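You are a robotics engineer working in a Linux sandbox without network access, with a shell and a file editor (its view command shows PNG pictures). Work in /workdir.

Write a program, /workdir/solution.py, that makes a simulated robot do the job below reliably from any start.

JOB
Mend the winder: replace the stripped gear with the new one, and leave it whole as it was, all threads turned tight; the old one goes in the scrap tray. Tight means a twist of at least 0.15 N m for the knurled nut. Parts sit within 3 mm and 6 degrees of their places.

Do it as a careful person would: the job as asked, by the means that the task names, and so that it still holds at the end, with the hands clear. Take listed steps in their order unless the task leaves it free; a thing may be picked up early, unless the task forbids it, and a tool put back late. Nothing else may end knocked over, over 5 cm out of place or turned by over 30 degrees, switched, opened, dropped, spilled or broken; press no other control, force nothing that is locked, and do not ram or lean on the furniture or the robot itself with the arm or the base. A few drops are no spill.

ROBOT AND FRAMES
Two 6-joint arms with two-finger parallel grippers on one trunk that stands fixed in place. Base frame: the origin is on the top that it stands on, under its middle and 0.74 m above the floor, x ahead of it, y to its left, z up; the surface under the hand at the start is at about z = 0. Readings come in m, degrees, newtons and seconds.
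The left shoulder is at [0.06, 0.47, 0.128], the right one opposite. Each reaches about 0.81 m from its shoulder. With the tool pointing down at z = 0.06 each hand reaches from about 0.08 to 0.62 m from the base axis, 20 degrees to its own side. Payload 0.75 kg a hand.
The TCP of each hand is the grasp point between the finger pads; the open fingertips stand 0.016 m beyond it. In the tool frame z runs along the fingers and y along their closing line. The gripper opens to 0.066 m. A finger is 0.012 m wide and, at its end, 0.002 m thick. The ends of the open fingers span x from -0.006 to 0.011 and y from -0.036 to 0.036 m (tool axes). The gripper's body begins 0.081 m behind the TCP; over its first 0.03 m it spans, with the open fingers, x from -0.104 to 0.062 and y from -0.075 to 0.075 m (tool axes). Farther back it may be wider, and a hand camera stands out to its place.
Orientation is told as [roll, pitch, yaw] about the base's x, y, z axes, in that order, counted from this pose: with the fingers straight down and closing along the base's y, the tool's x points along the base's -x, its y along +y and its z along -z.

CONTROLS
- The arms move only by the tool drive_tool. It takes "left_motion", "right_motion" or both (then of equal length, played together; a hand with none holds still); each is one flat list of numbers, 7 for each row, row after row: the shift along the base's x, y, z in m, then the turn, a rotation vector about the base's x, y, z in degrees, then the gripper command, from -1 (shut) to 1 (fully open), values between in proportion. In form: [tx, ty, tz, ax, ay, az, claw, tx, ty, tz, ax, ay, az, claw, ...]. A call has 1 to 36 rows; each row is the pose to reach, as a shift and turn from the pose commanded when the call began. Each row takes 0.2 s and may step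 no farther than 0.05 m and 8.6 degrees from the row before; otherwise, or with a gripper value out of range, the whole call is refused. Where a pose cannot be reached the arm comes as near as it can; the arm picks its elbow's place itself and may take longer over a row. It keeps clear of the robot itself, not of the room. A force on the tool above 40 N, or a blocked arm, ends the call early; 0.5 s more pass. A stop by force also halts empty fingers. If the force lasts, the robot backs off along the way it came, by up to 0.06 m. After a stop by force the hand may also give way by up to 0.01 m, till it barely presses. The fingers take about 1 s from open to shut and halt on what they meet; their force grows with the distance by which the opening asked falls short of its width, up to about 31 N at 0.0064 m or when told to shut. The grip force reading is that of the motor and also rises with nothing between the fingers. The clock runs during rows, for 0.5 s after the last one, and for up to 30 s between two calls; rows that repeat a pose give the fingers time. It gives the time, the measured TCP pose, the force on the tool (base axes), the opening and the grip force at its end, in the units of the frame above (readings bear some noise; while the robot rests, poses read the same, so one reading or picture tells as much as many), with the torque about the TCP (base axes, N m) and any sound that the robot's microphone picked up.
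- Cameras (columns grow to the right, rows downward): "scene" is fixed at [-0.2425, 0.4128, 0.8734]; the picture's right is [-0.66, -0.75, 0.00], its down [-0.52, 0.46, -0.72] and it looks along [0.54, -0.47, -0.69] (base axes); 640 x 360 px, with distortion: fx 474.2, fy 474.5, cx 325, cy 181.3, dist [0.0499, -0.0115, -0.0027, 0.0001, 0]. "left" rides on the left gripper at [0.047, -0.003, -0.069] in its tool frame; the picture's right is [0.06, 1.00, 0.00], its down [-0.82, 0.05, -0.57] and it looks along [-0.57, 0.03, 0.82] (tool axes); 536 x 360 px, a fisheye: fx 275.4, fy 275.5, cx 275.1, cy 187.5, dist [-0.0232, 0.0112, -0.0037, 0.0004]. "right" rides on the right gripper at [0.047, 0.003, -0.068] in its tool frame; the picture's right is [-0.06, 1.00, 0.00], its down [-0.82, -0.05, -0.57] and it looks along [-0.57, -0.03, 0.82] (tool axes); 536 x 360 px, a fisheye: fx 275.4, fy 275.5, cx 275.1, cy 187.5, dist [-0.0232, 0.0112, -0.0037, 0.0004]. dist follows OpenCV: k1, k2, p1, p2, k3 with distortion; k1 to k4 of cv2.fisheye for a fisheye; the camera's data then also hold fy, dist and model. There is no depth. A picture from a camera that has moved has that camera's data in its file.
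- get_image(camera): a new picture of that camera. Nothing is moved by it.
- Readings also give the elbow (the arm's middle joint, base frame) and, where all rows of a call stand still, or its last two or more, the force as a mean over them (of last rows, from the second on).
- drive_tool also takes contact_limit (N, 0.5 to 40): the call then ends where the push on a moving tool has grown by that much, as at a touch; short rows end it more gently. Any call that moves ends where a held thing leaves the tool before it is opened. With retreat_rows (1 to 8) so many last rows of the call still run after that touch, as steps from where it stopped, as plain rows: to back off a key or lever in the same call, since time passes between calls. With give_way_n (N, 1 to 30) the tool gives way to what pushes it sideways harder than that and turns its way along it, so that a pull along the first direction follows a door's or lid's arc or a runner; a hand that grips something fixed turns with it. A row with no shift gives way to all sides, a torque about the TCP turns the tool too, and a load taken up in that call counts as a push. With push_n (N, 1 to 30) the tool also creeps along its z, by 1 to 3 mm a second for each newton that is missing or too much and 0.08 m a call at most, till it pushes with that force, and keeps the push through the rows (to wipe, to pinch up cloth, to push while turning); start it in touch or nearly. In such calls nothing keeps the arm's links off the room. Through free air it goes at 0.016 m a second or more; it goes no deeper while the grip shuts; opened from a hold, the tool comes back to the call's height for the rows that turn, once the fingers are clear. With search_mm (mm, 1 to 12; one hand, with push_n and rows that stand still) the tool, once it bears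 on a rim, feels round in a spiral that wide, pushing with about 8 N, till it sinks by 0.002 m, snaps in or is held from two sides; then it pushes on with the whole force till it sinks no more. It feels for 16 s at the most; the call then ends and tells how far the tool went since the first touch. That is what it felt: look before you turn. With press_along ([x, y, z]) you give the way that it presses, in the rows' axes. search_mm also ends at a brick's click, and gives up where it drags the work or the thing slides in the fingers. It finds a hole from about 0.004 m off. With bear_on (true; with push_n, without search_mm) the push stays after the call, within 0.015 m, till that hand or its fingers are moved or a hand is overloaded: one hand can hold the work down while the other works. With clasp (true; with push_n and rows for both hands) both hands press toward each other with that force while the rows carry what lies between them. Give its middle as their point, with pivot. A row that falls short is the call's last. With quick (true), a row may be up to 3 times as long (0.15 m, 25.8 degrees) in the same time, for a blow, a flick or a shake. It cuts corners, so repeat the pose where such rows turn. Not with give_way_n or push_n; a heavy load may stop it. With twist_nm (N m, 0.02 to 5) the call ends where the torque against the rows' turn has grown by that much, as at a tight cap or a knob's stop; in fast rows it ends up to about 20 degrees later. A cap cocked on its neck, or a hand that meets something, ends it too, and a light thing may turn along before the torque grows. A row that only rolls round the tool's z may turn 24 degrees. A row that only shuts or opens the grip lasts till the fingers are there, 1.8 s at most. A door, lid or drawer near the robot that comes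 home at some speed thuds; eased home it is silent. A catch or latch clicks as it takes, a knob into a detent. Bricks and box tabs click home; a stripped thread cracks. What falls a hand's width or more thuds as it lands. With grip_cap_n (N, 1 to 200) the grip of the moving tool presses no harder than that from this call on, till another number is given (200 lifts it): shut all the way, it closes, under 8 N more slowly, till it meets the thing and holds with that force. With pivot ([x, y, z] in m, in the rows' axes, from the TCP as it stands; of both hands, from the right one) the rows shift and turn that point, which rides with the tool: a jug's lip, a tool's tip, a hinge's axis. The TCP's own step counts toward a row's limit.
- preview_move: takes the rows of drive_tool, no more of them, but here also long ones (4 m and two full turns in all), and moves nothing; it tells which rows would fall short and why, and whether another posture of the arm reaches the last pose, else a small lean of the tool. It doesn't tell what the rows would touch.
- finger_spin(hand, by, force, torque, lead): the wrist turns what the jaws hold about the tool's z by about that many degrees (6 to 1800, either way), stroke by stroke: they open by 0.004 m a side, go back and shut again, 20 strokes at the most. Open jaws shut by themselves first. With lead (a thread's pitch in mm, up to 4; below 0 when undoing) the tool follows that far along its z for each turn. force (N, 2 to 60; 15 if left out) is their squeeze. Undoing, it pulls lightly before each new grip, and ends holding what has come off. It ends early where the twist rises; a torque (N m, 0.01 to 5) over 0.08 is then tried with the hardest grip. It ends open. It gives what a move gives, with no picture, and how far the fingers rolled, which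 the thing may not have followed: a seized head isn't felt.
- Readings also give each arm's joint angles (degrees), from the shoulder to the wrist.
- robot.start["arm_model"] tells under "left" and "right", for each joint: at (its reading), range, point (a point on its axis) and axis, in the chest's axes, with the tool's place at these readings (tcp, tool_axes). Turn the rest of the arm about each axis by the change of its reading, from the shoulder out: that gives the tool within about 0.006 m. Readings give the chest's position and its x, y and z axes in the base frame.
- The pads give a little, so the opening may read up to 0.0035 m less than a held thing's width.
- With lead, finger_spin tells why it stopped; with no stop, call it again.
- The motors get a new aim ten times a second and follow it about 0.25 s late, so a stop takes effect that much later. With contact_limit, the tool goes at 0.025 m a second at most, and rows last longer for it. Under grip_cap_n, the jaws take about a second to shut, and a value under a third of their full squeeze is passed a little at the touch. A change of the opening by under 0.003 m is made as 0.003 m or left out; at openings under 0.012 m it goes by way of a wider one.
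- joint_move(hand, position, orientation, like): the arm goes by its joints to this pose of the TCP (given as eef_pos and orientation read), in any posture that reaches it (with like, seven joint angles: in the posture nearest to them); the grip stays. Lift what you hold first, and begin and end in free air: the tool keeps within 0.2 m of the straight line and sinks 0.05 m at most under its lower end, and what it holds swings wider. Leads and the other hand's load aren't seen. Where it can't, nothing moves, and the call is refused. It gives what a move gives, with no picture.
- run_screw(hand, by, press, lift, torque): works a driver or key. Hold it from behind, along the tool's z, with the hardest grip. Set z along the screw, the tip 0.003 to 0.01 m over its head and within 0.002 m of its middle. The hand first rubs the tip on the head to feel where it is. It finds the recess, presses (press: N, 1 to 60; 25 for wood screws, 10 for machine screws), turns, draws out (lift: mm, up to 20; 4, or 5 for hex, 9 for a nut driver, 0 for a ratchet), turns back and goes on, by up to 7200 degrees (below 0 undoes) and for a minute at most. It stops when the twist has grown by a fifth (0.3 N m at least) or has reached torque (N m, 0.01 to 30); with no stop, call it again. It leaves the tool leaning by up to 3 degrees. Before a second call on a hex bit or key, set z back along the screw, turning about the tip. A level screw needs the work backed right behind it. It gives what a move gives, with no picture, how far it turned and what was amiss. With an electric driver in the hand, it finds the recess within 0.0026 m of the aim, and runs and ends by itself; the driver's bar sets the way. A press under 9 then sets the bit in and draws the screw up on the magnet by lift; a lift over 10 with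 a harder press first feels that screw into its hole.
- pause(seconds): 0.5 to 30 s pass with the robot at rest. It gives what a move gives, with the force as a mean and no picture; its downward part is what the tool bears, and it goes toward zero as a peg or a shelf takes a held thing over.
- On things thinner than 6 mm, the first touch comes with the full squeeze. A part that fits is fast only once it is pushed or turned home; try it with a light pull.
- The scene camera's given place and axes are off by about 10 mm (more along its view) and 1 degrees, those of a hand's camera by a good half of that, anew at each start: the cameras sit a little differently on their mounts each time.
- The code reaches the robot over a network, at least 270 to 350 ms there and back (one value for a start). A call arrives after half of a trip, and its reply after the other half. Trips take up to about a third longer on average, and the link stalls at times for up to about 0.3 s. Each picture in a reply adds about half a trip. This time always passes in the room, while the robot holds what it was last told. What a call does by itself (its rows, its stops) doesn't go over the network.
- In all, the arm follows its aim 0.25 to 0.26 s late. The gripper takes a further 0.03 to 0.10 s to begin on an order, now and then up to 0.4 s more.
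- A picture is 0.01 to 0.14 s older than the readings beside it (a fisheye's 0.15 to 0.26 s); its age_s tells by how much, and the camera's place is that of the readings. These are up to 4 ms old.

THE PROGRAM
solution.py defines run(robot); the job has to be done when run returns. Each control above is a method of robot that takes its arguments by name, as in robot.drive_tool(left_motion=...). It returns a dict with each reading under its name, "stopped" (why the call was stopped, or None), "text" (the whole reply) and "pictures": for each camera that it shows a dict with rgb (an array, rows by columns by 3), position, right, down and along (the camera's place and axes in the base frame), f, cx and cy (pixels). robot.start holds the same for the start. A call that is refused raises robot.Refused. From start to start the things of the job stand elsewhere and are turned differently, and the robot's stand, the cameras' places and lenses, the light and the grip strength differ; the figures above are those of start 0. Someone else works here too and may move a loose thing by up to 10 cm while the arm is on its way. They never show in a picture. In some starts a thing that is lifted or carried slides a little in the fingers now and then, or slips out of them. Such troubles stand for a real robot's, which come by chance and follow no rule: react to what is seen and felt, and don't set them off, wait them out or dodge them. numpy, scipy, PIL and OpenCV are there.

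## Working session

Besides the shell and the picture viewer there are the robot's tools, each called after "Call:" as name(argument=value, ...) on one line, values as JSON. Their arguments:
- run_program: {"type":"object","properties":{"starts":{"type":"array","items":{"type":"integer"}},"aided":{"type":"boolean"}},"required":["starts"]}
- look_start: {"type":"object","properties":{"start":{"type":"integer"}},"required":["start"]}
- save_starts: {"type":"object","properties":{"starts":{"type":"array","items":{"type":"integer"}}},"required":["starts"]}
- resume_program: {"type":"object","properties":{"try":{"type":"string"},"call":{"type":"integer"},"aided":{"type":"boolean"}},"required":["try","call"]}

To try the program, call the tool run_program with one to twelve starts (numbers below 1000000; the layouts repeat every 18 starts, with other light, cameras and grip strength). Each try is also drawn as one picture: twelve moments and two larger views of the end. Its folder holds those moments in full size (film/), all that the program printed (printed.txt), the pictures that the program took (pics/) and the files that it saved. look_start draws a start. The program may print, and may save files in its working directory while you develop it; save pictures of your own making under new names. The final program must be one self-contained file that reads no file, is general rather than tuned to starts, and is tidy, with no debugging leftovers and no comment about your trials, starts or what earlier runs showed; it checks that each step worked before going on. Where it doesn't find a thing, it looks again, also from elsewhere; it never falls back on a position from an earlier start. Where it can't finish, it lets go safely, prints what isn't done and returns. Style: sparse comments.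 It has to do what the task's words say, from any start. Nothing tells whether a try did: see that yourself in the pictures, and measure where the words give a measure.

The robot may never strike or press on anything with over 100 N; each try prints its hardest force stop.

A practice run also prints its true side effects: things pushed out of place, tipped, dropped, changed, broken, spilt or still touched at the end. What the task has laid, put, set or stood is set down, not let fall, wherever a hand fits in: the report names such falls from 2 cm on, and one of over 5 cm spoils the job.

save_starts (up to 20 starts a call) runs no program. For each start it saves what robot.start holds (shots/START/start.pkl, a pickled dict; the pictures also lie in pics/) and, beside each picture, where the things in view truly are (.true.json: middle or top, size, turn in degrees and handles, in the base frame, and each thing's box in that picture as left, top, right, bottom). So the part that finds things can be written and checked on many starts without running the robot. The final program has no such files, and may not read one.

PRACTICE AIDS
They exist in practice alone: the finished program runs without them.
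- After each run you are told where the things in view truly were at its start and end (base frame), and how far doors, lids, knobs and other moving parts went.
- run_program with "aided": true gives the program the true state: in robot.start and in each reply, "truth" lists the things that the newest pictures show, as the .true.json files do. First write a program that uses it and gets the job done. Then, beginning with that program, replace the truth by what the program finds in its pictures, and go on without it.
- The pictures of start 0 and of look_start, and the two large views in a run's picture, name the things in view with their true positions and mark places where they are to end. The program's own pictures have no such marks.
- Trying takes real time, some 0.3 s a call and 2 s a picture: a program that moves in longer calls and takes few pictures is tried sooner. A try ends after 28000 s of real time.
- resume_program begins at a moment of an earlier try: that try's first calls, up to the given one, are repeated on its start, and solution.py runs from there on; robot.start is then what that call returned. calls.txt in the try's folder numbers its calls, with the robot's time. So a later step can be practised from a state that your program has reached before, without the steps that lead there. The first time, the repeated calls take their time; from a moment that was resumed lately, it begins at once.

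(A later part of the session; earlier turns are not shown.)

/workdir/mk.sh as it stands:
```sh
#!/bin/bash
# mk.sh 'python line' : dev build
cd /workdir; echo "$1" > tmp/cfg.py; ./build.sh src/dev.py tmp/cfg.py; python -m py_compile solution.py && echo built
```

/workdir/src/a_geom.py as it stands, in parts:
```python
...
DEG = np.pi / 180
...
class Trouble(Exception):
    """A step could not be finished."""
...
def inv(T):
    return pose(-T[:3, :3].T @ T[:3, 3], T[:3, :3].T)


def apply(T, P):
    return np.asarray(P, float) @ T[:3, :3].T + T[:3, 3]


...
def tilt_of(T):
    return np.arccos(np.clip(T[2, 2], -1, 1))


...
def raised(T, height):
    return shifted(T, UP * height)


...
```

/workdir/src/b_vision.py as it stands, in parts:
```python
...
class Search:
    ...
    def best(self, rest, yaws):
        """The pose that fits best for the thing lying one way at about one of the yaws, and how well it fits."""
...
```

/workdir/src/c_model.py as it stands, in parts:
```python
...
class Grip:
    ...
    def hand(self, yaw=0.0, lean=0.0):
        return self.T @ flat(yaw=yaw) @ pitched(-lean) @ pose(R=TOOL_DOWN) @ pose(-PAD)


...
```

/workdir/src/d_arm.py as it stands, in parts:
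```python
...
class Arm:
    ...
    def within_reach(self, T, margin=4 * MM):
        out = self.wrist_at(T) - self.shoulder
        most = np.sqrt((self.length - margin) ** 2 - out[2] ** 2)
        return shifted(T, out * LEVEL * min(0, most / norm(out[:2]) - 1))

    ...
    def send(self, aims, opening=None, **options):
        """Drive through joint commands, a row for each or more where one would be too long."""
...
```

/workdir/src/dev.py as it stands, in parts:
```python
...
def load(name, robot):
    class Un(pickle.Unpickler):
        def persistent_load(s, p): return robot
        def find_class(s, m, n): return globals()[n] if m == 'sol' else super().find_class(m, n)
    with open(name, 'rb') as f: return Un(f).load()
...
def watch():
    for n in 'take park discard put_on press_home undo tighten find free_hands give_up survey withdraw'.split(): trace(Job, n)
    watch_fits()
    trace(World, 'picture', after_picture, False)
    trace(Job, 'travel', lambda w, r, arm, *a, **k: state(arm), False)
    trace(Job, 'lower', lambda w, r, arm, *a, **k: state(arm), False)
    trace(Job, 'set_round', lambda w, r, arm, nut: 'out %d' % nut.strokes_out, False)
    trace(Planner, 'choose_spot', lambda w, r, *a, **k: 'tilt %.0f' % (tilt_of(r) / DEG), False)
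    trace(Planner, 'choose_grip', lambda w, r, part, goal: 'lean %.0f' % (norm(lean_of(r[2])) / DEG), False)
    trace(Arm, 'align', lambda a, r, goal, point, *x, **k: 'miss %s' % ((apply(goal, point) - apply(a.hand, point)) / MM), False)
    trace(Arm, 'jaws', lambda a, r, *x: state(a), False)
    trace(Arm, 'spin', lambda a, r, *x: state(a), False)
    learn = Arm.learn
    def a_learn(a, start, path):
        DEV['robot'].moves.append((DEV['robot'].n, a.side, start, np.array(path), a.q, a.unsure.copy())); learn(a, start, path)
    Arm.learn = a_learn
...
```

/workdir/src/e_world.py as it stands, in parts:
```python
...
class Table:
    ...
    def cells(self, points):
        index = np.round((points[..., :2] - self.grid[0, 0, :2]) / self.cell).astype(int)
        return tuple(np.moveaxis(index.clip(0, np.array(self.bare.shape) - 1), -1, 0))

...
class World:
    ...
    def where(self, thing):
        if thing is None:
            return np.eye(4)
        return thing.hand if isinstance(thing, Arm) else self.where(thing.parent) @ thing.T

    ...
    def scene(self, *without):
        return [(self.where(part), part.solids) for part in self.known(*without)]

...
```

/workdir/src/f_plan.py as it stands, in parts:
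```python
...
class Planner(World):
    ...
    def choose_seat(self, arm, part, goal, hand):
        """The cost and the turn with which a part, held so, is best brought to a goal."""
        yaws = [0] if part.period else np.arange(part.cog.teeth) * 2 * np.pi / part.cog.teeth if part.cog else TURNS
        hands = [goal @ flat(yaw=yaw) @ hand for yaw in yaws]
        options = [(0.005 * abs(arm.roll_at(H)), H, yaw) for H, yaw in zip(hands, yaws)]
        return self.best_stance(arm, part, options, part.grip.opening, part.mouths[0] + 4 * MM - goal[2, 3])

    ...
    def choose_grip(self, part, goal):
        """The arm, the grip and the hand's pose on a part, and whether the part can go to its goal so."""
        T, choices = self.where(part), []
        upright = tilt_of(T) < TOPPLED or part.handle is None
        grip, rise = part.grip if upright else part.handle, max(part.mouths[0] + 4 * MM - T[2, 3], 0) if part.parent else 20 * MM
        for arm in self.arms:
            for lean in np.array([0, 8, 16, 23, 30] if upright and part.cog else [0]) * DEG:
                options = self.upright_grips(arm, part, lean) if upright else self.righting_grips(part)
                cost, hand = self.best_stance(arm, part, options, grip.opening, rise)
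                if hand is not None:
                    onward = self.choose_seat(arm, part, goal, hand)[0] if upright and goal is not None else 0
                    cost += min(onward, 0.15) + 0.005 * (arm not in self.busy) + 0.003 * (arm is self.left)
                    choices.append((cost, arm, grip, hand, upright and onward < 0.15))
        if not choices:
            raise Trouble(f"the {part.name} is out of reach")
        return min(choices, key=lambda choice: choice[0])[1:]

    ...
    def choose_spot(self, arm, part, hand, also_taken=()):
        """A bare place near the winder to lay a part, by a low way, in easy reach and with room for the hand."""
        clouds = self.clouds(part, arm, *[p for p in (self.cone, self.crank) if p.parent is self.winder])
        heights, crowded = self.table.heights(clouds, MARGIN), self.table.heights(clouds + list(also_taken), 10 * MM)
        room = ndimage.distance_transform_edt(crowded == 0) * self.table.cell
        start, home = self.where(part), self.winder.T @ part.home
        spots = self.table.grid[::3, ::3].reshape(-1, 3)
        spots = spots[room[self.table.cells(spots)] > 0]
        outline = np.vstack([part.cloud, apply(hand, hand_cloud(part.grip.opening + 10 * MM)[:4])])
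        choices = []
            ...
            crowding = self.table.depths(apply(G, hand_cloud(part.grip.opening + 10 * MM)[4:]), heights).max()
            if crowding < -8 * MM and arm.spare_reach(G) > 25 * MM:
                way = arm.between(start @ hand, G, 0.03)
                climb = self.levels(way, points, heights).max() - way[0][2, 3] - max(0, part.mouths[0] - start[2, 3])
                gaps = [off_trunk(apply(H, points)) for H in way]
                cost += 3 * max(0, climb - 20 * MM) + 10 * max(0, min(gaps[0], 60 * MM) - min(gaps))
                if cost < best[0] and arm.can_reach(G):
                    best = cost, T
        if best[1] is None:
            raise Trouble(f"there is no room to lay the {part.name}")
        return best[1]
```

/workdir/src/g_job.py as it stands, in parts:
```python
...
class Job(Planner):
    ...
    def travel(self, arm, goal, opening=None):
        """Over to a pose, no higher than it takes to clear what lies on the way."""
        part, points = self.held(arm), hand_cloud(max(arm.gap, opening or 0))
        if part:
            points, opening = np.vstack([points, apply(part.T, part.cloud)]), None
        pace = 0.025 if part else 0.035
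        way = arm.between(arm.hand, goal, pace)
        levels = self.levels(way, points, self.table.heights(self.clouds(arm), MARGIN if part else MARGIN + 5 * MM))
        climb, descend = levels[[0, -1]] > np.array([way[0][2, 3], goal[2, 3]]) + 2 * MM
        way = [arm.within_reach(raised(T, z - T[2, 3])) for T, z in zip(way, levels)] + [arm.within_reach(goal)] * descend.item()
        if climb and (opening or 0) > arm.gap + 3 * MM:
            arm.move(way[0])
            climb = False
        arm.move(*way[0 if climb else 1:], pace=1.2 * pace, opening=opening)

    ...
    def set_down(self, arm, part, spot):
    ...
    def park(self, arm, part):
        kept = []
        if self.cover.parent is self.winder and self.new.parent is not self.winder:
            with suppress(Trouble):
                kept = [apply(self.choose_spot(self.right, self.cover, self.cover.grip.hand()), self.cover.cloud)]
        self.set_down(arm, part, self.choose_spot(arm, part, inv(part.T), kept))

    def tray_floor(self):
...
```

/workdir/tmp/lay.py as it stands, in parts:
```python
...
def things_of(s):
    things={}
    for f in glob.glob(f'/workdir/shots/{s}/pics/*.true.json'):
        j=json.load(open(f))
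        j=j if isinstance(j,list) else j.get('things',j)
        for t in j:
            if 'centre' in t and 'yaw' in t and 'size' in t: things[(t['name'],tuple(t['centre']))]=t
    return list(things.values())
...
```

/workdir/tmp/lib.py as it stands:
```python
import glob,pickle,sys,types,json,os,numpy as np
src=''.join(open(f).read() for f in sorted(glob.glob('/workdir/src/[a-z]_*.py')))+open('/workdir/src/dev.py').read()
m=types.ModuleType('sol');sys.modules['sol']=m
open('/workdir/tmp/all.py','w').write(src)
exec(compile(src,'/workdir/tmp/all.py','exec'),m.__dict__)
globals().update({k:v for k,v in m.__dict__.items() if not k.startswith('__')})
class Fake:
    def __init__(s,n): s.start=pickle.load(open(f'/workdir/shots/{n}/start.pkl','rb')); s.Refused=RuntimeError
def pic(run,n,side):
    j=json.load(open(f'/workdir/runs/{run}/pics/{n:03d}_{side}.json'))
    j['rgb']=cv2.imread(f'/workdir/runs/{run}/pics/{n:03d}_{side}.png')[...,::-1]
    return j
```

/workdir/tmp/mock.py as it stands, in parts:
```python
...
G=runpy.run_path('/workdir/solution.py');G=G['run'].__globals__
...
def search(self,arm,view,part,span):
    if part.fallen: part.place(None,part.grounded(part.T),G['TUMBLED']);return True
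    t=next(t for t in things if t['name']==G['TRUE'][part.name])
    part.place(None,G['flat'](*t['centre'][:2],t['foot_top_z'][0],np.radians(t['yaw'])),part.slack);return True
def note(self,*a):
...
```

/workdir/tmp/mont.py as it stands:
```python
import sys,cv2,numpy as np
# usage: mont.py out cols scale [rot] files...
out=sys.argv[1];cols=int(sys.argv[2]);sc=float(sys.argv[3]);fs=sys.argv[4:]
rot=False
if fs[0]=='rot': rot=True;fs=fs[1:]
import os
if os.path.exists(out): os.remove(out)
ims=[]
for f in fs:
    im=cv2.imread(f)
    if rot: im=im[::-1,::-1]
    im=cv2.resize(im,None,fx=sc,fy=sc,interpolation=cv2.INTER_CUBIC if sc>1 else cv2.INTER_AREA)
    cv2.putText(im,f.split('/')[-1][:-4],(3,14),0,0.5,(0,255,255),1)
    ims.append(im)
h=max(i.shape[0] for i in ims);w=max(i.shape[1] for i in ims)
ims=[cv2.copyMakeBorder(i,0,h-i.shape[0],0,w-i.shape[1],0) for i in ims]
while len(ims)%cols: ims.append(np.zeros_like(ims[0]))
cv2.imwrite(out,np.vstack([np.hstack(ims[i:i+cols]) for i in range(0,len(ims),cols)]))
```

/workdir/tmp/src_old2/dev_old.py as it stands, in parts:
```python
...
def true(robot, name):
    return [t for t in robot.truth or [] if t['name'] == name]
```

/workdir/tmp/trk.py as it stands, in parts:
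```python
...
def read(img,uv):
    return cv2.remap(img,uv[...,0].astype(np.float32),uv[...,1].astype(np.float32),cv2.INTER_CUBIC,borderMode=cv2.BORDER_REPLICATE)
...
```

```bash
cd /workdir && cat tmp/lay.py; python - <<'E'
import json,glob
names=set()
for f in glob.glob('shots/[0-9]/pics/*.true.json'):
    j=json.load(open(f))
    t=j if isinstance(j,list) else j.get('things',j)
    for x in t: names.add(x['name'])
print(names)
E
```

```text
import json,glob,cv2,numpy as np
def things_of(s):
    things={}
    for f in glob.glob(f'/workdir/shots/{s}/pics/*.true.json'):
        j=json.load(open(f))
        j=j if isinstance(j,list) else j.get('things',j)
        for t in j:
            if 'centre' in t and 'yaw' in t and 'size' in t: things[(t['name'],tuple(t['centre']))]=t
    return list(things.values())
if __name__=='__main__':
  ims=[]
  for s in range(18):
    im=np.full((400,260,3),255,np.uint8)
    def px(p): return (int(20+p[0]*330),int(150-p[1]*330))
    for c in ((0.06,-0.47),(0.06,0.47)):
        cv2.circle(im,px(c),int(0.585*330),(200,200,200)); cv2.circle(im,px(c),int(0.2*330),(200,200,200))
    cv2.circle(im,px((0,0)),17,(0,0,0))
    for t in things_of(s)+things_of(s+18):
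        a=np.radians(t['yaw']);R=np.array([[np.cos(a),-np.sin(a)],[np.sin(a),np.cos(a)]])
        P=np.array([[1,1],[1,-1],[-1,-1],[-1,1]])*np.array(t['size'][:2])/2@R.T+t['centre'][:2]
        col={'yarn winder':(0,0,0),'scrap tray':(0,0,255),'blue spares tray':(255,0,0),'winding cone':(0,150,0),'knurled nut':(0,160,200)}.get(t['name'],(150,150,150))
        cv2.polylines(im,[np.array([px(p) for p in P])],True,col)
    cv2.putText(im,str(s),(5,15),0,0.5,(0,0,0))
    ims.append(im)
    if s==10:
        for t in things_of(s): print(t['name'],t['centre'],t['size'],t['yaw'])
  cv2.imwrite('tmp/a.png',np.vstack([np.hstack(ims[i:i+6]) for i in (0,6,12)]))
{'yellow plug', 'white plug lead', 'new gear', 'crank gear', 'yellow plug lead', 'yarn winder', 'blue spares tray', 'winder leaflet', 'teal t-shirt', 'winding cone', 'knurled nut', 'scrap tray inside', 'winder crank', 'scrap tray', 'white plug', 'gear cover'}
```

```bash
cd /workdir && PYTHONPATH=$PYTHONPATH:tmp python - <<'E'
from lay import *
import json,glob
for s in range(18):
    th=things_of(s)+things_of(s+18)
    print(s,[n for n in ['yarn winder','new gear','blue spares tray','scrap tray'] if not any(t['name']==n for t in th)],end='; ')
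for f in glob.glob('shots/0/pics/*scene.true.json'):
    j=json.load(open(f));j=j if isinstance(j,list) else j.get('things',j)
    for t in j:
        if t['name'] in('new gear','blue spares tray'): print(t)
E
```

```text
0 ['blue spares tray']; 1 []; 2 ['blue spares tray']; 3 []; 4 ['blue spares tray']; 5 ['blue spares tray']; 6 ['blue spares tray']; 7 []; 8 ['blue spares tray']; 9 []; 10 []; 11 []; 12 []; 13 ['blue spares tray']; 14 ['blue spares tray']; 15 ['blue spares tray']; 16 []; 17 []; {'name': 'new gear', 'centre': [0.31, 0.138, 0.017], 'size': [0.047, 0.047, 0.025], 'yaw': -93.0, 'tilt': 0, 'foot_top_z': [0.004, 0.029], 'box': [247, 274, 269, 294]}
```

```bash
cd /workdir && PYTHONPATH=$PYTHONPATH:tmp python - <<'E'
import json,glob,collections
names=collections.Counter()
for f in glob.glob('shots/*/pics/*.true.json'):
    j=json.load(open(f))
    t=j if isinstance(j,list) else j.get('things',j)
    for x in t: names[x['name']]+=1
print(names)
E
python tmp/mont.py tmp/a.png 3 0.6 shots/0/pics/*scene.png shots/2/pics/*scene.png shots/4/pics/*scene.png shots/1/pics/*scene.png shots/13/pics/*scene.png shots/15/pics/*scene.png
```

```text
Counter({'yellow plug': 276, 'knurled nut': 216, 'yarn winder': 108, 'new gear': 108, 'gear cover': 108, 'winder crank': 108, 'winding cone': 108, 'scrap tray inside': 108, 'scrap tray': 108, 'yellow plug lead': 108, 'crank gear': 84, 'white plug': 69, 'white plug lead': 66, 'winder leaflet': 45, 'teal t-shirt': 45, 'blue spares tray': 42, 'red plug lead': 3})
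```

View /workdir/tmp/a.png

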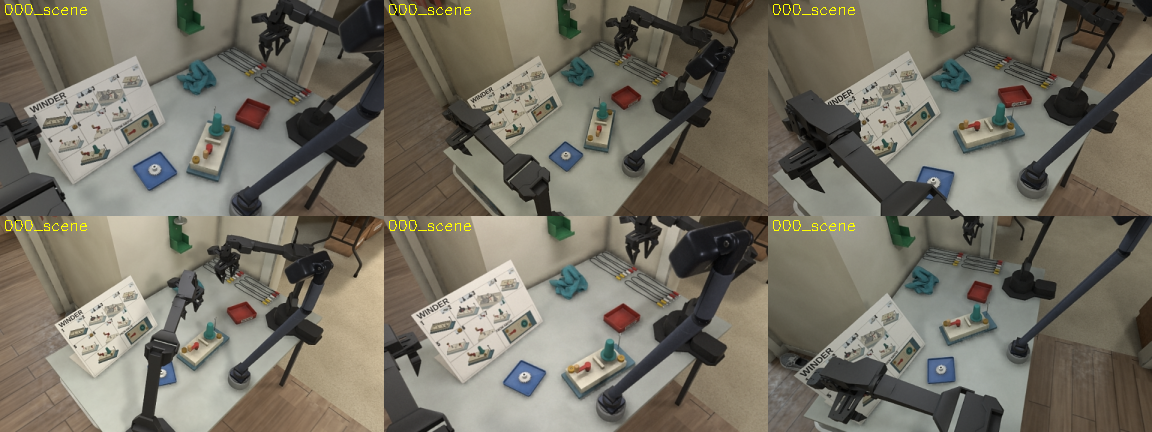

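```bash
cd /workdir && python - <<'E'
s=open('tmp/mock.py').read()
s=s.replace("""    t=next(t for t in things if t['name']==G['TRUE'][part.name])
""","""    t=next((t for t in things if t['name']==G['TRUE'][part.name]),None) or dict(next(t for t in things if t['name']=='new gear'),foot_top_z=[0,0])
""")
open('tmp/mock.py','w').write(s)
E
./mk.sh pass; time python tmp/mock.py 0; tail -5 tmp/mock/0/dev.txt
```

```text
built
ir/solution.py", line 901, in glide
    self.move(self.by_wrist(goal, point), pace=pace, **options)
    ~~~~~~~~~^^^^^^^^^^^^^^^^^^^^^^^^^^^^^^^^^^^^^^^^^^^^^^^^^^
  File "/workdir/solution.py", line 893, in move
    self.send(aims + aims[-1:] * 2 + [q + sag] * free, **options)
                                     ~~~~~~~~~~^~~~~~
TypeError: can't multiply sequence by non-int of type 'numpy.bool'

0 sim time 342
    self.send(aims + aims[-1:] * 2 + [q + sag] * free, **options)
                                     ~~~~~~~~~~^~~~~~
TypeError: can't multiply sequence by non-int of type 'numpy.bool'

 156   342  END cpu 3
real	0m4.319s
user	0m3.806s
sys	0m0.260s
```

```bash
cd /workdir && python - <<'E'
s=open('src/d_arm.py').read()
s=s.replace("""self.send(aims + aims[-1:] * 2 + [q + sag] * free, **options)""","""self.send(aims + aims[-1:] * 2 + ([q + sag] if free else []), **options)""")
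open('src/d_arm.py','w').write(s)
s=open('src/g_job.py').read()
s=s.replace("""        way = [arm.within_reach(raised(T, z - T[2, 3])) for T, z in zip(way, levels)] + [arm.within_reach(goal)] * descend.item()
""","""        way = [arm.within_reach(raised(T, z - T[2, 3])) for T, z in zip(way, levels)]
        if descend:
            way.append(arm.within_reach(goal))
""")
open('src/g_job.py','w').write(s)
E
./mk.sh pass; time python tmp/mock.py 0; tail -5 tmp/mock/0/dev.txt
```

```text
built
The winder is mended.
0 sim time 660
 316   655    look right None cone -> [cone,winder] 
 316   655  ===== 13 clear the hands
 316   655  withdraw right
 317   660    travel right [ 300.  -446.7  280. ]/0 0.066 -> None hand [ 299.9 -446.8  280.1]/-0 lean 0.0 j7 6 Fz 0.8 gap 66.0
 317   660  END cpu 5
real	0m6.106s
user	0m5.674s
sys	0m0.204s
```

```bash
cd /workdir && (for n in $(seq 0 17); do echo $n; done | xargs -P2 -I{} sh -c 'python tmp/mock.py {} 2>&1 | tail -3 | tr "\n" " " | cut -c1-300; echo'); grep -c LIMIT tmp/mock/*/dev.txt | grep -v ':0'; for n in $(seq 0 17); do echo -n "$n: "; grep -h "choose_grip" tmp/mock/$n/dev.txt | sed -E 's/.*choose_grip ([a-z ]+) (None|\[).*-> \[([a-z])[a-z]+,.*,(True|False)\] lean ([0-9]+).*/\1=\3\5\4/' | sed 's/0True//; s/True//' | tr '\n' ',' ; echo; done
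```

```text
Stopped: there is no room to lay the cover. Not done: take off the cover; lay the old gear in the scrap tray; fit the new gear; fit the cover; fit the crank nut; fit the cone nut; fit the crank; fit the cone; clear the hands. 1 sim time 286 

The winder is mended. 0 sim time 660 

The winder is mended. 2 sim time 639 

Stopped: there is no room to lay the cover. Not done: take off the cover; lay the old gear in the scrap tray; fit the new gear; fit the cover; fit the crank nut; fit the cone nut; fit the crank; fit the cone; clear the hands. 4 sim time 277 

The winder is mended. 3 sim time 633 

Stopped: there is no room to lay the cover. Not done: take off the cover; lay the old gear in the scrap tray; fit the new gear; fit the cover; fit the crank nut; fit the cone nut; fit the crank; fit the cone; clear the hands. 5 sim time 277 

The winder is mended. 6 sim time 641 

The winder is mended. 7 sim time 628 

The winder is mended. 8 sim time 633 

The winder is mended. 9 sim time 644 

The winder is mended. 10 sim time 638 

The winder is mended. 11 sim time 647 

The winder is mended. 12 sim time 635 

The winder is mended. 13 sim time 628 

The winder is mended. 14 sim time 632 

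Stopped: there is no room to lay the cover. Not done: take off the cover; lay the old gear in the scrap tray; fit the new gear; fit the cover; fit the crank nut; fit the cone nut; fit the crank; fit the cone; clear the hands. 15 sim time 287 

Stopped: there is no room to lay the cover. Not done: take off the cover; lay the old gear in the scrap tray; fit the new gear; fit the cover; fit the crank nut; fit the cone nut; fit the crank; fit the cone; clear the hands. 16 sim time 281 

The winder is mended. 17 sim time 634 

0: cone=r,crank=r,cone nut=r,crank nut=r,cover=r,old gear=r,new gear=l16,cover=r,crank nut=r,cone nut=r,crank=r,cone=r,
1: cone=r,crank=r,cone nut=r,crank nut=l,cover=l,
2: cone=r,crank=r,cone nut=r,crank nut=r,cover=r,old gear=r,new gear=l8,cover=r,crank nut=r,cone nut=r,crank=r,cone=r,
3: cone=r,crank=r,cone nut=r,crank nut=r,cover=r,old gear=r,new gear=l23,cover=r,crank nut=r,cone nut=r,crank=r,cone=r,
4: cone=r,crank=r,cone nut=r,crank nut=r,cover=r,
5: cone=r,crank=r,cone nut=r,crank nut=r,cover=r,
6: cone=r,crank=r,cone nut=r,crank nut=r,cover=r,old gear=r,new gear=l16,cover=r,crank nut=r,cone nut=r,crank=r,cone=r,
7: cone=r,crank=r,cone nut=r,crank nut=r,cover=r,old gear=r,new gear=r3,cover=r,crank nut=r,cone nut=r,crank=r,cone=r,
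8: cone=r,crank=r,cone nut=r,crank nut=r,cover=r,old gear=r,new gear=l16,cover=r,crank nut=r,cone nut=r,crank=r,cone=r,
9: cone=r,crank=r,cone nut=r,crank nut=l,cover=l,old gear=r,new gear=l,cover=l,crank nut=l,cone nut=r,crank=r,cone=r,
10: cone=r,crank=r,cone nut=r,crank nut=r,cover=r,old gear=r,new gear=l8,cover=r,crank nut=r,cone nut=r,crank=r,cone=r,
11: cone=r,crank=r,cone nut=r,crank nut=l,cover=r,old gear=r,new gear=l8,cover=r,crank nut=l,cone nut=r,crank=r,cone=r,
12: cone=r,crank=r,cone nut=r,crank nut=r,cover=r,old gear=r,new gear=r3,cover=r,crank nut=r,cone nut=r,crank=r,cone=r,
13: cone=r,crank=r,cone nut=r,crank nut=r,cover=r,old gear=r,new gear=r3,cover=r,crank nut=r,cone nut=r,crank=r,cone=r,
14: cone=r,crank=r,cone nut=r,crank nut=r,cover=r,old gear=r,new gear=r3,cover=r,crank nut=r,cone nut=r,crank=r,cone=r,
15: cone=r,crank=r,cone nut=r,crank nut=r,cover=r,
16: cone=r,crank=r,cone nut=r,crank nut=r,cover=r,
17: cone=r,crank=r,cone nut=r,crank nut=r,cover=r,old gear=r,new gear=l8,cover=r,crank nut=r,cone nut=r,crank=r,cone=r,
```

```bash
cd /workdir && for n in 1 4 5 15 16; do grep -h "choose_spot\|RAISED" tmp/mock/$n/dev.txt | cut -c1-170; echo; done; cat > tmp/mockmap.py <<'E'
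"""draws the end state of mock runs"""
import sys,runpy,os,pickle,numpy as np,cv2
E
PYTHONPATH=$PYTHONPATH:tmp python tmp/lay.py >/dev/null
```

```text
  19    36    choose_spot right cover [ 9.9  0.  24. ]/90 -> [ 110. -190.    0.]/-90 tilt 0
  19    36    choose_spot right cone [-0.  0. 69.]/180 [] -> [365. -85.   0.]/-90 tilt 0
  34    58    choose_spot right cover [ 9.9  0.  24. ]/90 -> [ 110. -190.    0.]/-90 tilt 0
  34    58    choose_spot right crank [-0.  0. 19.]/-180 [] -> [ 320.  -220.     3.8]/-150 tilt 19
  66   147    choose_spot right cover [ 9.9  0.  24. ]/90 -> [ 110. -190.    0.]/-90 tilt 0
  66   147    choose_spot right cone nut [ 0.2 -0.2 18.2]/-46 [] -> [ 215. -205.    0.]/0 tilt 0
 102   249    choose_spot right cover [ 9.9  0.  24. ]/90 -> [ 110. -190.    0.]/-90 tilt 0
 102   249    choose_spot left crank nut [-0.2 -0.  18.2]/-175 [] -> [350.  95.   0.]/-150 tilt 0
 117   272      RAISED in choose_spot there is no room to lay the cover
 117   272    RAISED in park there is no room to lay the cover
 120   276          RAISED in choose_spot there is no room to lay the cover
 120   276        RAISED in park there is no room to lay the cover
 120   276      RAISED in free_hands there is no room to lay the cover

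  19    34      RAISED in choose_spot there is no room to lay the cover
  19    34    choose_spot right cone [-0. -0. 69.]/180 [] -> [ 335. -235.    0.]/-120 tilt 0
  34    57      RAISED in choose_spot there is no room to lay the cover
  34    57    choose_spot right crank [-0. -0. 19.]/-180 [] -> [140.  -55.    3.8]/-120 tilt 19
  66   144      RAISED in choose_spot there is no room to lay the cover
  66   144    choose_spot right cone nut [ 0.2 -0.  18.8]/-11 [] -> [  95. -130.    0.]/-150 tilt 0
  99   236      RAISED in choose_spot there is no room to lay the cover
  99   236    choose_spot right crank nut [ 0.2 -0.1 18.3]/-22 [] -> [ 365. -130.    0.]/-180 tilt 0
 115   264      RAISED in choose_spot there is no room to lay the cover
 115   264    RAISED in park there is no room to lay the cover
 118   267          RAISED in choose_spot there is no room to lay the cover
 118   267        RAISED in park there is no room to lay the cover
 118   267      RAISED in free_hands there is no room to lay the cover

  19    34      RAISED in choose_spot there is no room to lay the cover
  19    34    choose_spot right cone [-0. -0. 69.]/180 [] -> [ 275. -205.    0.]/-120 tilt 0
  34    57      RAISED in choose_spot there is no room to lay the cover
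  34    57    choose_spot right crank [-0. -0. 19.]/-180 [] -> [ 320.  -100.     3.8]/150 tilt 19
  66   142      RAISED in choose_spot there is no room to lay the cover
  66   142    choose_spot right cone nut [ 0.3  0.  18.8]/4 [] -> [  80. -250.    0.]/-150 tilt 0
  99   235      RAISED in choose_spot there is no room to lay the cover
  99   235    choose_spot right crank nut [ 0.4 -0.1 18.9]/-12 [] -> [365. -40.   0.]/-180 tilt 0
 115   263      RAISED in choose_spot there is no room to lay the cover
 115   263    RAISED in park there is no room to lay the cover
 118   267          RAISED in choose_spot there is no room to lay the cover
 118   267        RAISED in park there is no room to lay the cover
 118   267      RAISED in free_hands there is no room to lay the cover

  19    35      RAISED in choose_spot there is no room to lay the cover
  19    35    choose_spot right cone [-0. -0. 69.]/180 [] -> [ 320. -205.    0.]/-150 tilt 0
  34    57      RAISED in choose_spot there is no room to lay the cover
  34    57    choose_spot right crank [-0. -0. 19.]/180 [] -> [200.   50.    3.8]/30 tilt 19
  67   152      RAISED in choose_spot there is no room to lay the cover
  67   152    choose_spot right cone nut [ 0.3  0.  18.8]/9 [] -> [  80. -160.    0.]/-180 tilt 0
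 100   244      RAISED in choose_spot there is no room to lay the cover
 100   244    choose_spot right crank nut [ 0.3 -0.  18.3]/-7 [] -> [ 365. -115.    0.]/150 tilt 0
 116   273      RAISED in choose_spot there is no room to lay the cover
 116   273    RAISED in park there is no room to lay the cover
 119   276          RAISED in choose_spot there is no room to lay the cover
 119   276        RAISED in park there is no room to lay the cover
 119   276      RAISED in free_hands there is no room to lay the cover

  19    35    choose_spot right cover [ 9.9  0.  24. ]/90 -> [ 305. -130.    0.]/-120 tilt 0
  19    35    choose_spot right cone [-0. -0. 69.]/180 [] -> [ 110. -220.    0.]/-120 tilt 0
  34    59    choose_spot right cover [ 9.9  0.  24. ]/90 -> [ 305. -130.    0.]/-120 tilt 0
  34    59    choose_spot right crank [-0. -0. 19.]/-180 [] -> [ 365.  -220.     3.8]/90 tilt 19
  66   147    choose_spot right cover [ 9.9  0.  24. ]/90 -> [ 305. -130.    0.]/-120 tilt 0
  66   147    choose_spot right cone nut [ 0.3 -0.  18.8]/-2 [] -> [125.  20.   0.]/-30 tilt 0
  99   239    choose_spot right cover [ 9.9  0.  24. ]/90 -> [ 305. -130.    0.]/-120 tilt 0
  99   239    choose_spot right crank nut [ 0.2 -0.1 18.4]/-15 [] -> [ 380. -160.    0.]/-180 tilt 0
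 115   267      RAISED in choose_spot there is no room to lay the cover
 115   267    RAISED in park there is no room to lay the cover
 118   270          RAISED in choose_spot there is no room to lay the cover
 118   270        RAISED in park there is no room to lay the cover
 118   270      RAISED in free_hands there is no room to lay the cover
```

View /workdir/tmp/a.png

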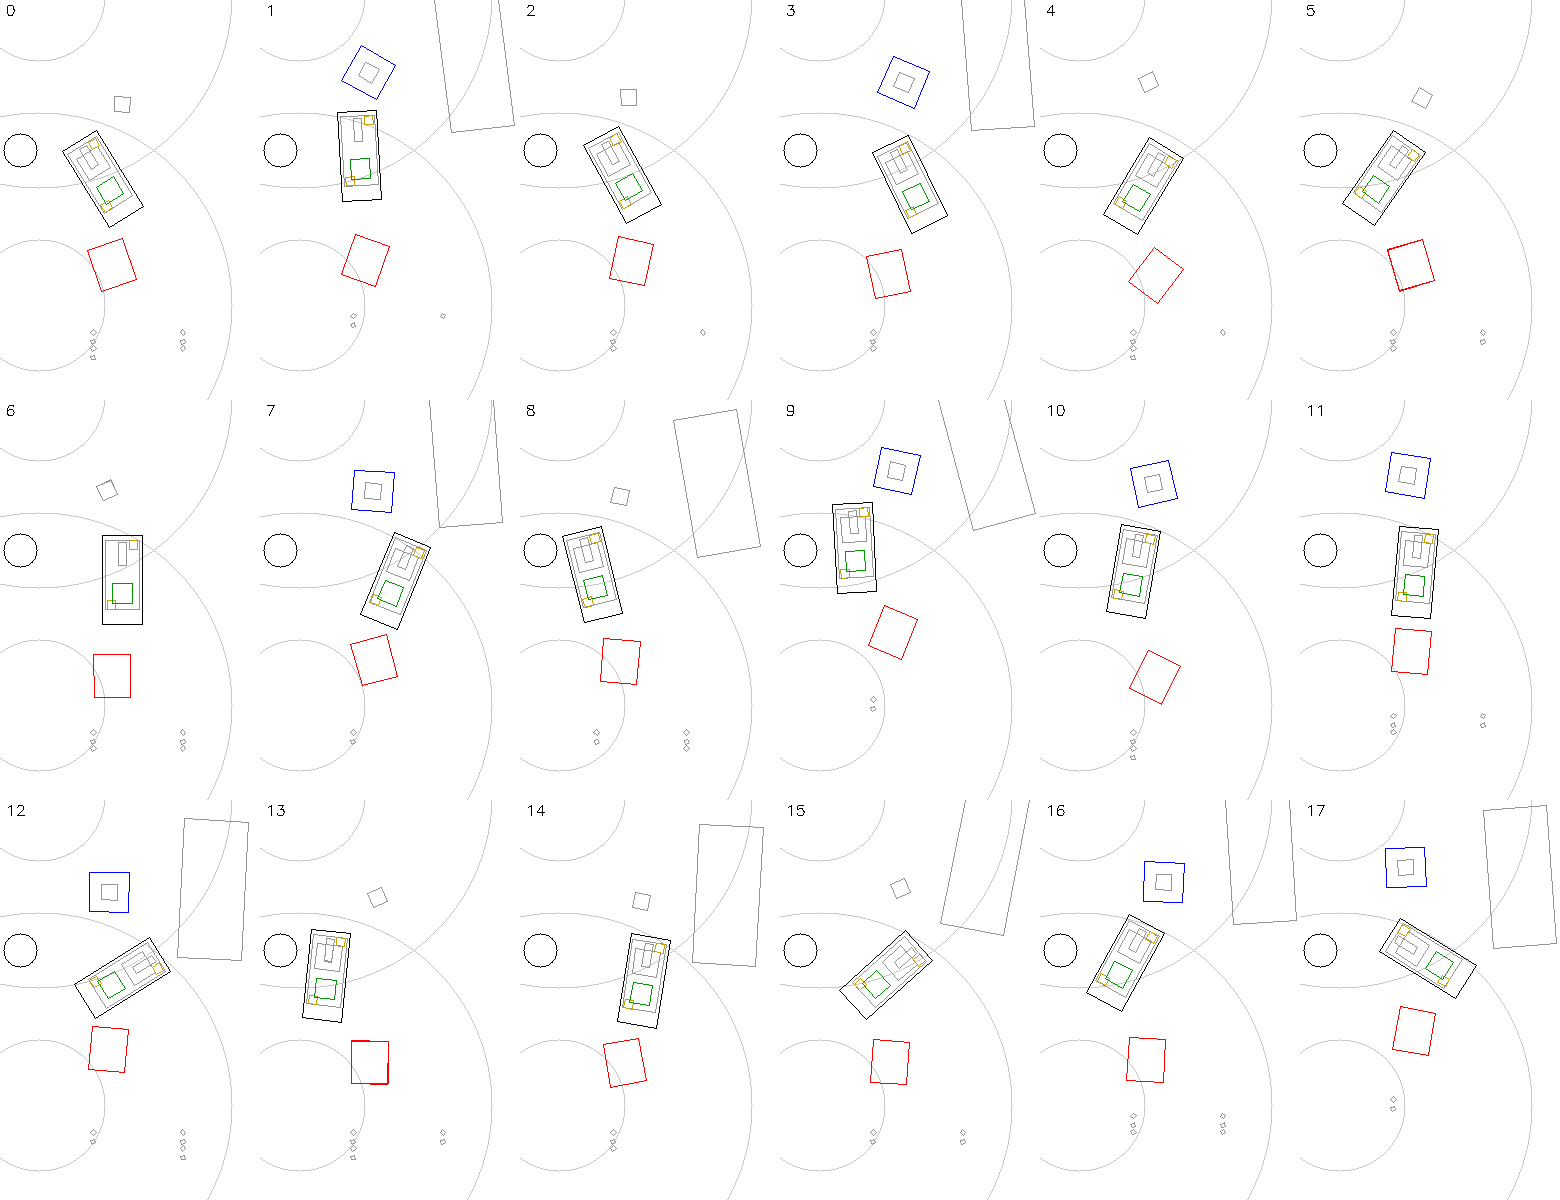

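```bash
cd /workdir && ls runs | tail -22 | tr '\n' ' ' && cat > tmp/bare.py <<'E'
from lib import *
ims=[]
for run in sys.argv[2:]:
    w=load(f'/workdir/runs/{run}/step{sys.argv[1]}.pkl',None)
    t=w.table
    im=np.full((*t.bare.shape,3),120,np.uint8);im[t.bare]=255;im[t.taken]=(0,0,0)
    for p in w.parts:
        if p.T is not None:
            im[t.cells(apply(w.where(p),p.cloud))]=(0,0,255)
    im=cv2.resize(im[::-1,::-1],None,fx=2,fy=2,interpolation=cv2.INTER_NEAREST)
    for x in range(0,8): cv2.putText(im,'%.1f'%(x/10),(0,int((.7-x/10)*400)+4),0,.35,(255,0,0))
    for y in range(-6,7,2): cv2.putText(im,'%.1f'%(y/10),(int((.7-y/10)*400)-10,318),0,.35,(255,0,0))
    cv2.putText(im,run,(200,12),0,.45,(0,255,255));ims.append(im)
while len(ims)%2: ims.append(0*ims[0])
cv2.imwrite('tmp/a.png',np.vstack([np.hstack(ims[i:i+2]) for i in range(0,len(ims),2)]))
E
PYTHONPATH=$PYTHONPATH:tmp python tmp/bare.py 01 014_start18 014_start19 014_start25 014_start28
```

```text
011_start28 012_start10 012_start28 012_start46 012_start64 013_start0 013_start1 013_start11 013_start13 013_start2 013_start3 013_start4 013_start5 013_start6 013_start7 013_start8 013_start9 014_start18 014_start19 014_start25 014_start26 014_start28 
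```

View /workdir/tmp/a.png

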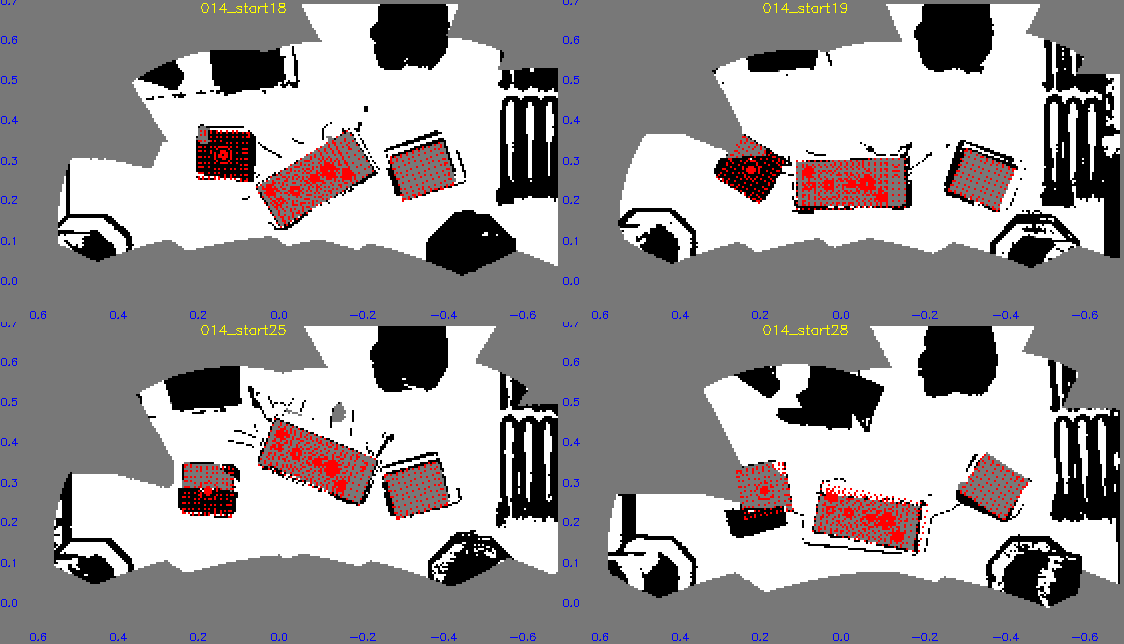

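```bash
cd /workdir && python - <<'E'
s=open('src/f_plan.py').read()
s=s.replace("""                    onward = self.choose_seat(arm, part, goal, hand)[0] if upright and goal is not None else 0
                    cost += min(onward, 0.15) + 0.005 * (arm not in self.busy) + 0.003 * (arm is self.left)
                    choices.append((cost, arm, grip, hand, upright and onward < 0.15))
""","""                    onward = self.choose_seat(arm, part, goal, hand)[0] if upright and goal is not None else np.inf
                    cost += onward if onward < 0.15 else 0.15 + 0.1 * self.choose_spot(arm, part, hand)[0]
                    cost += 0.005 * (arm not in self.busy) + 0.003 * (arm is self.left)
                    choices.append((cost, arm, grip, hand, onward < 0.15))
""")
s=s.replace('''        """A bare place near the winder to lay a part, by a low way, in easy reach and with room for the hand."""''','''        """The cost of, and a bare place for, laying a part near the winder: by a low way, in easy reach, with room for the hand."""''')
s=s.replace("""        if best[1] is None:
            raise Trouble(f"there is no room to lay the {part.name}")
        return best[1]
""","""        return best
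""")
open('src/f_plan.py','w').write(s)
s=open('src/g_job.py').read()
s=s.replace("""        kept = []
        if self.cover.parent is self.winder and self.new.parent is not self.winder:
            with suppress(Trouble):
                kept = [apply(self.choose_spot(self.right, self.cover, self.cover.grip.hand()), self.cover.cloud)]
        self.set_down(arm, part, self.choose_spot(arm, part, inv(part.T), kept))
""","""        kept = None
        if self.cover.parent is self.winder and not self.new.seated:
            kept = self.choose_spot(self.right, self.cover, self.cover.grip.hand())[1]
        spot = self.choose_spot(arm, part, inv(part.T), [] if kept is None else [apply(kept, self.cover.cloud)])[1]
        if spot is None:
            raise Trouble(f"there is no room to lay the {part.name}")
        self.set_down(arm, part, spot)
""")
open('src/g_job.py','w').write(s)
s=open('src/dev.py').read()
s=s.replace("""lambda w, r, *a, **k: 'tilt %.0f' % (tilt_of(r) / DEG), False)""","""lambda w, r, *a, **k: '' if r[1] is None else 'tilt %.0f' % (tilt_of(r[1]) / DEG), False)""")
open('src/dev.py','w').write(s)
E
./mk.sh 'LAST=0'
```

```text
built
```

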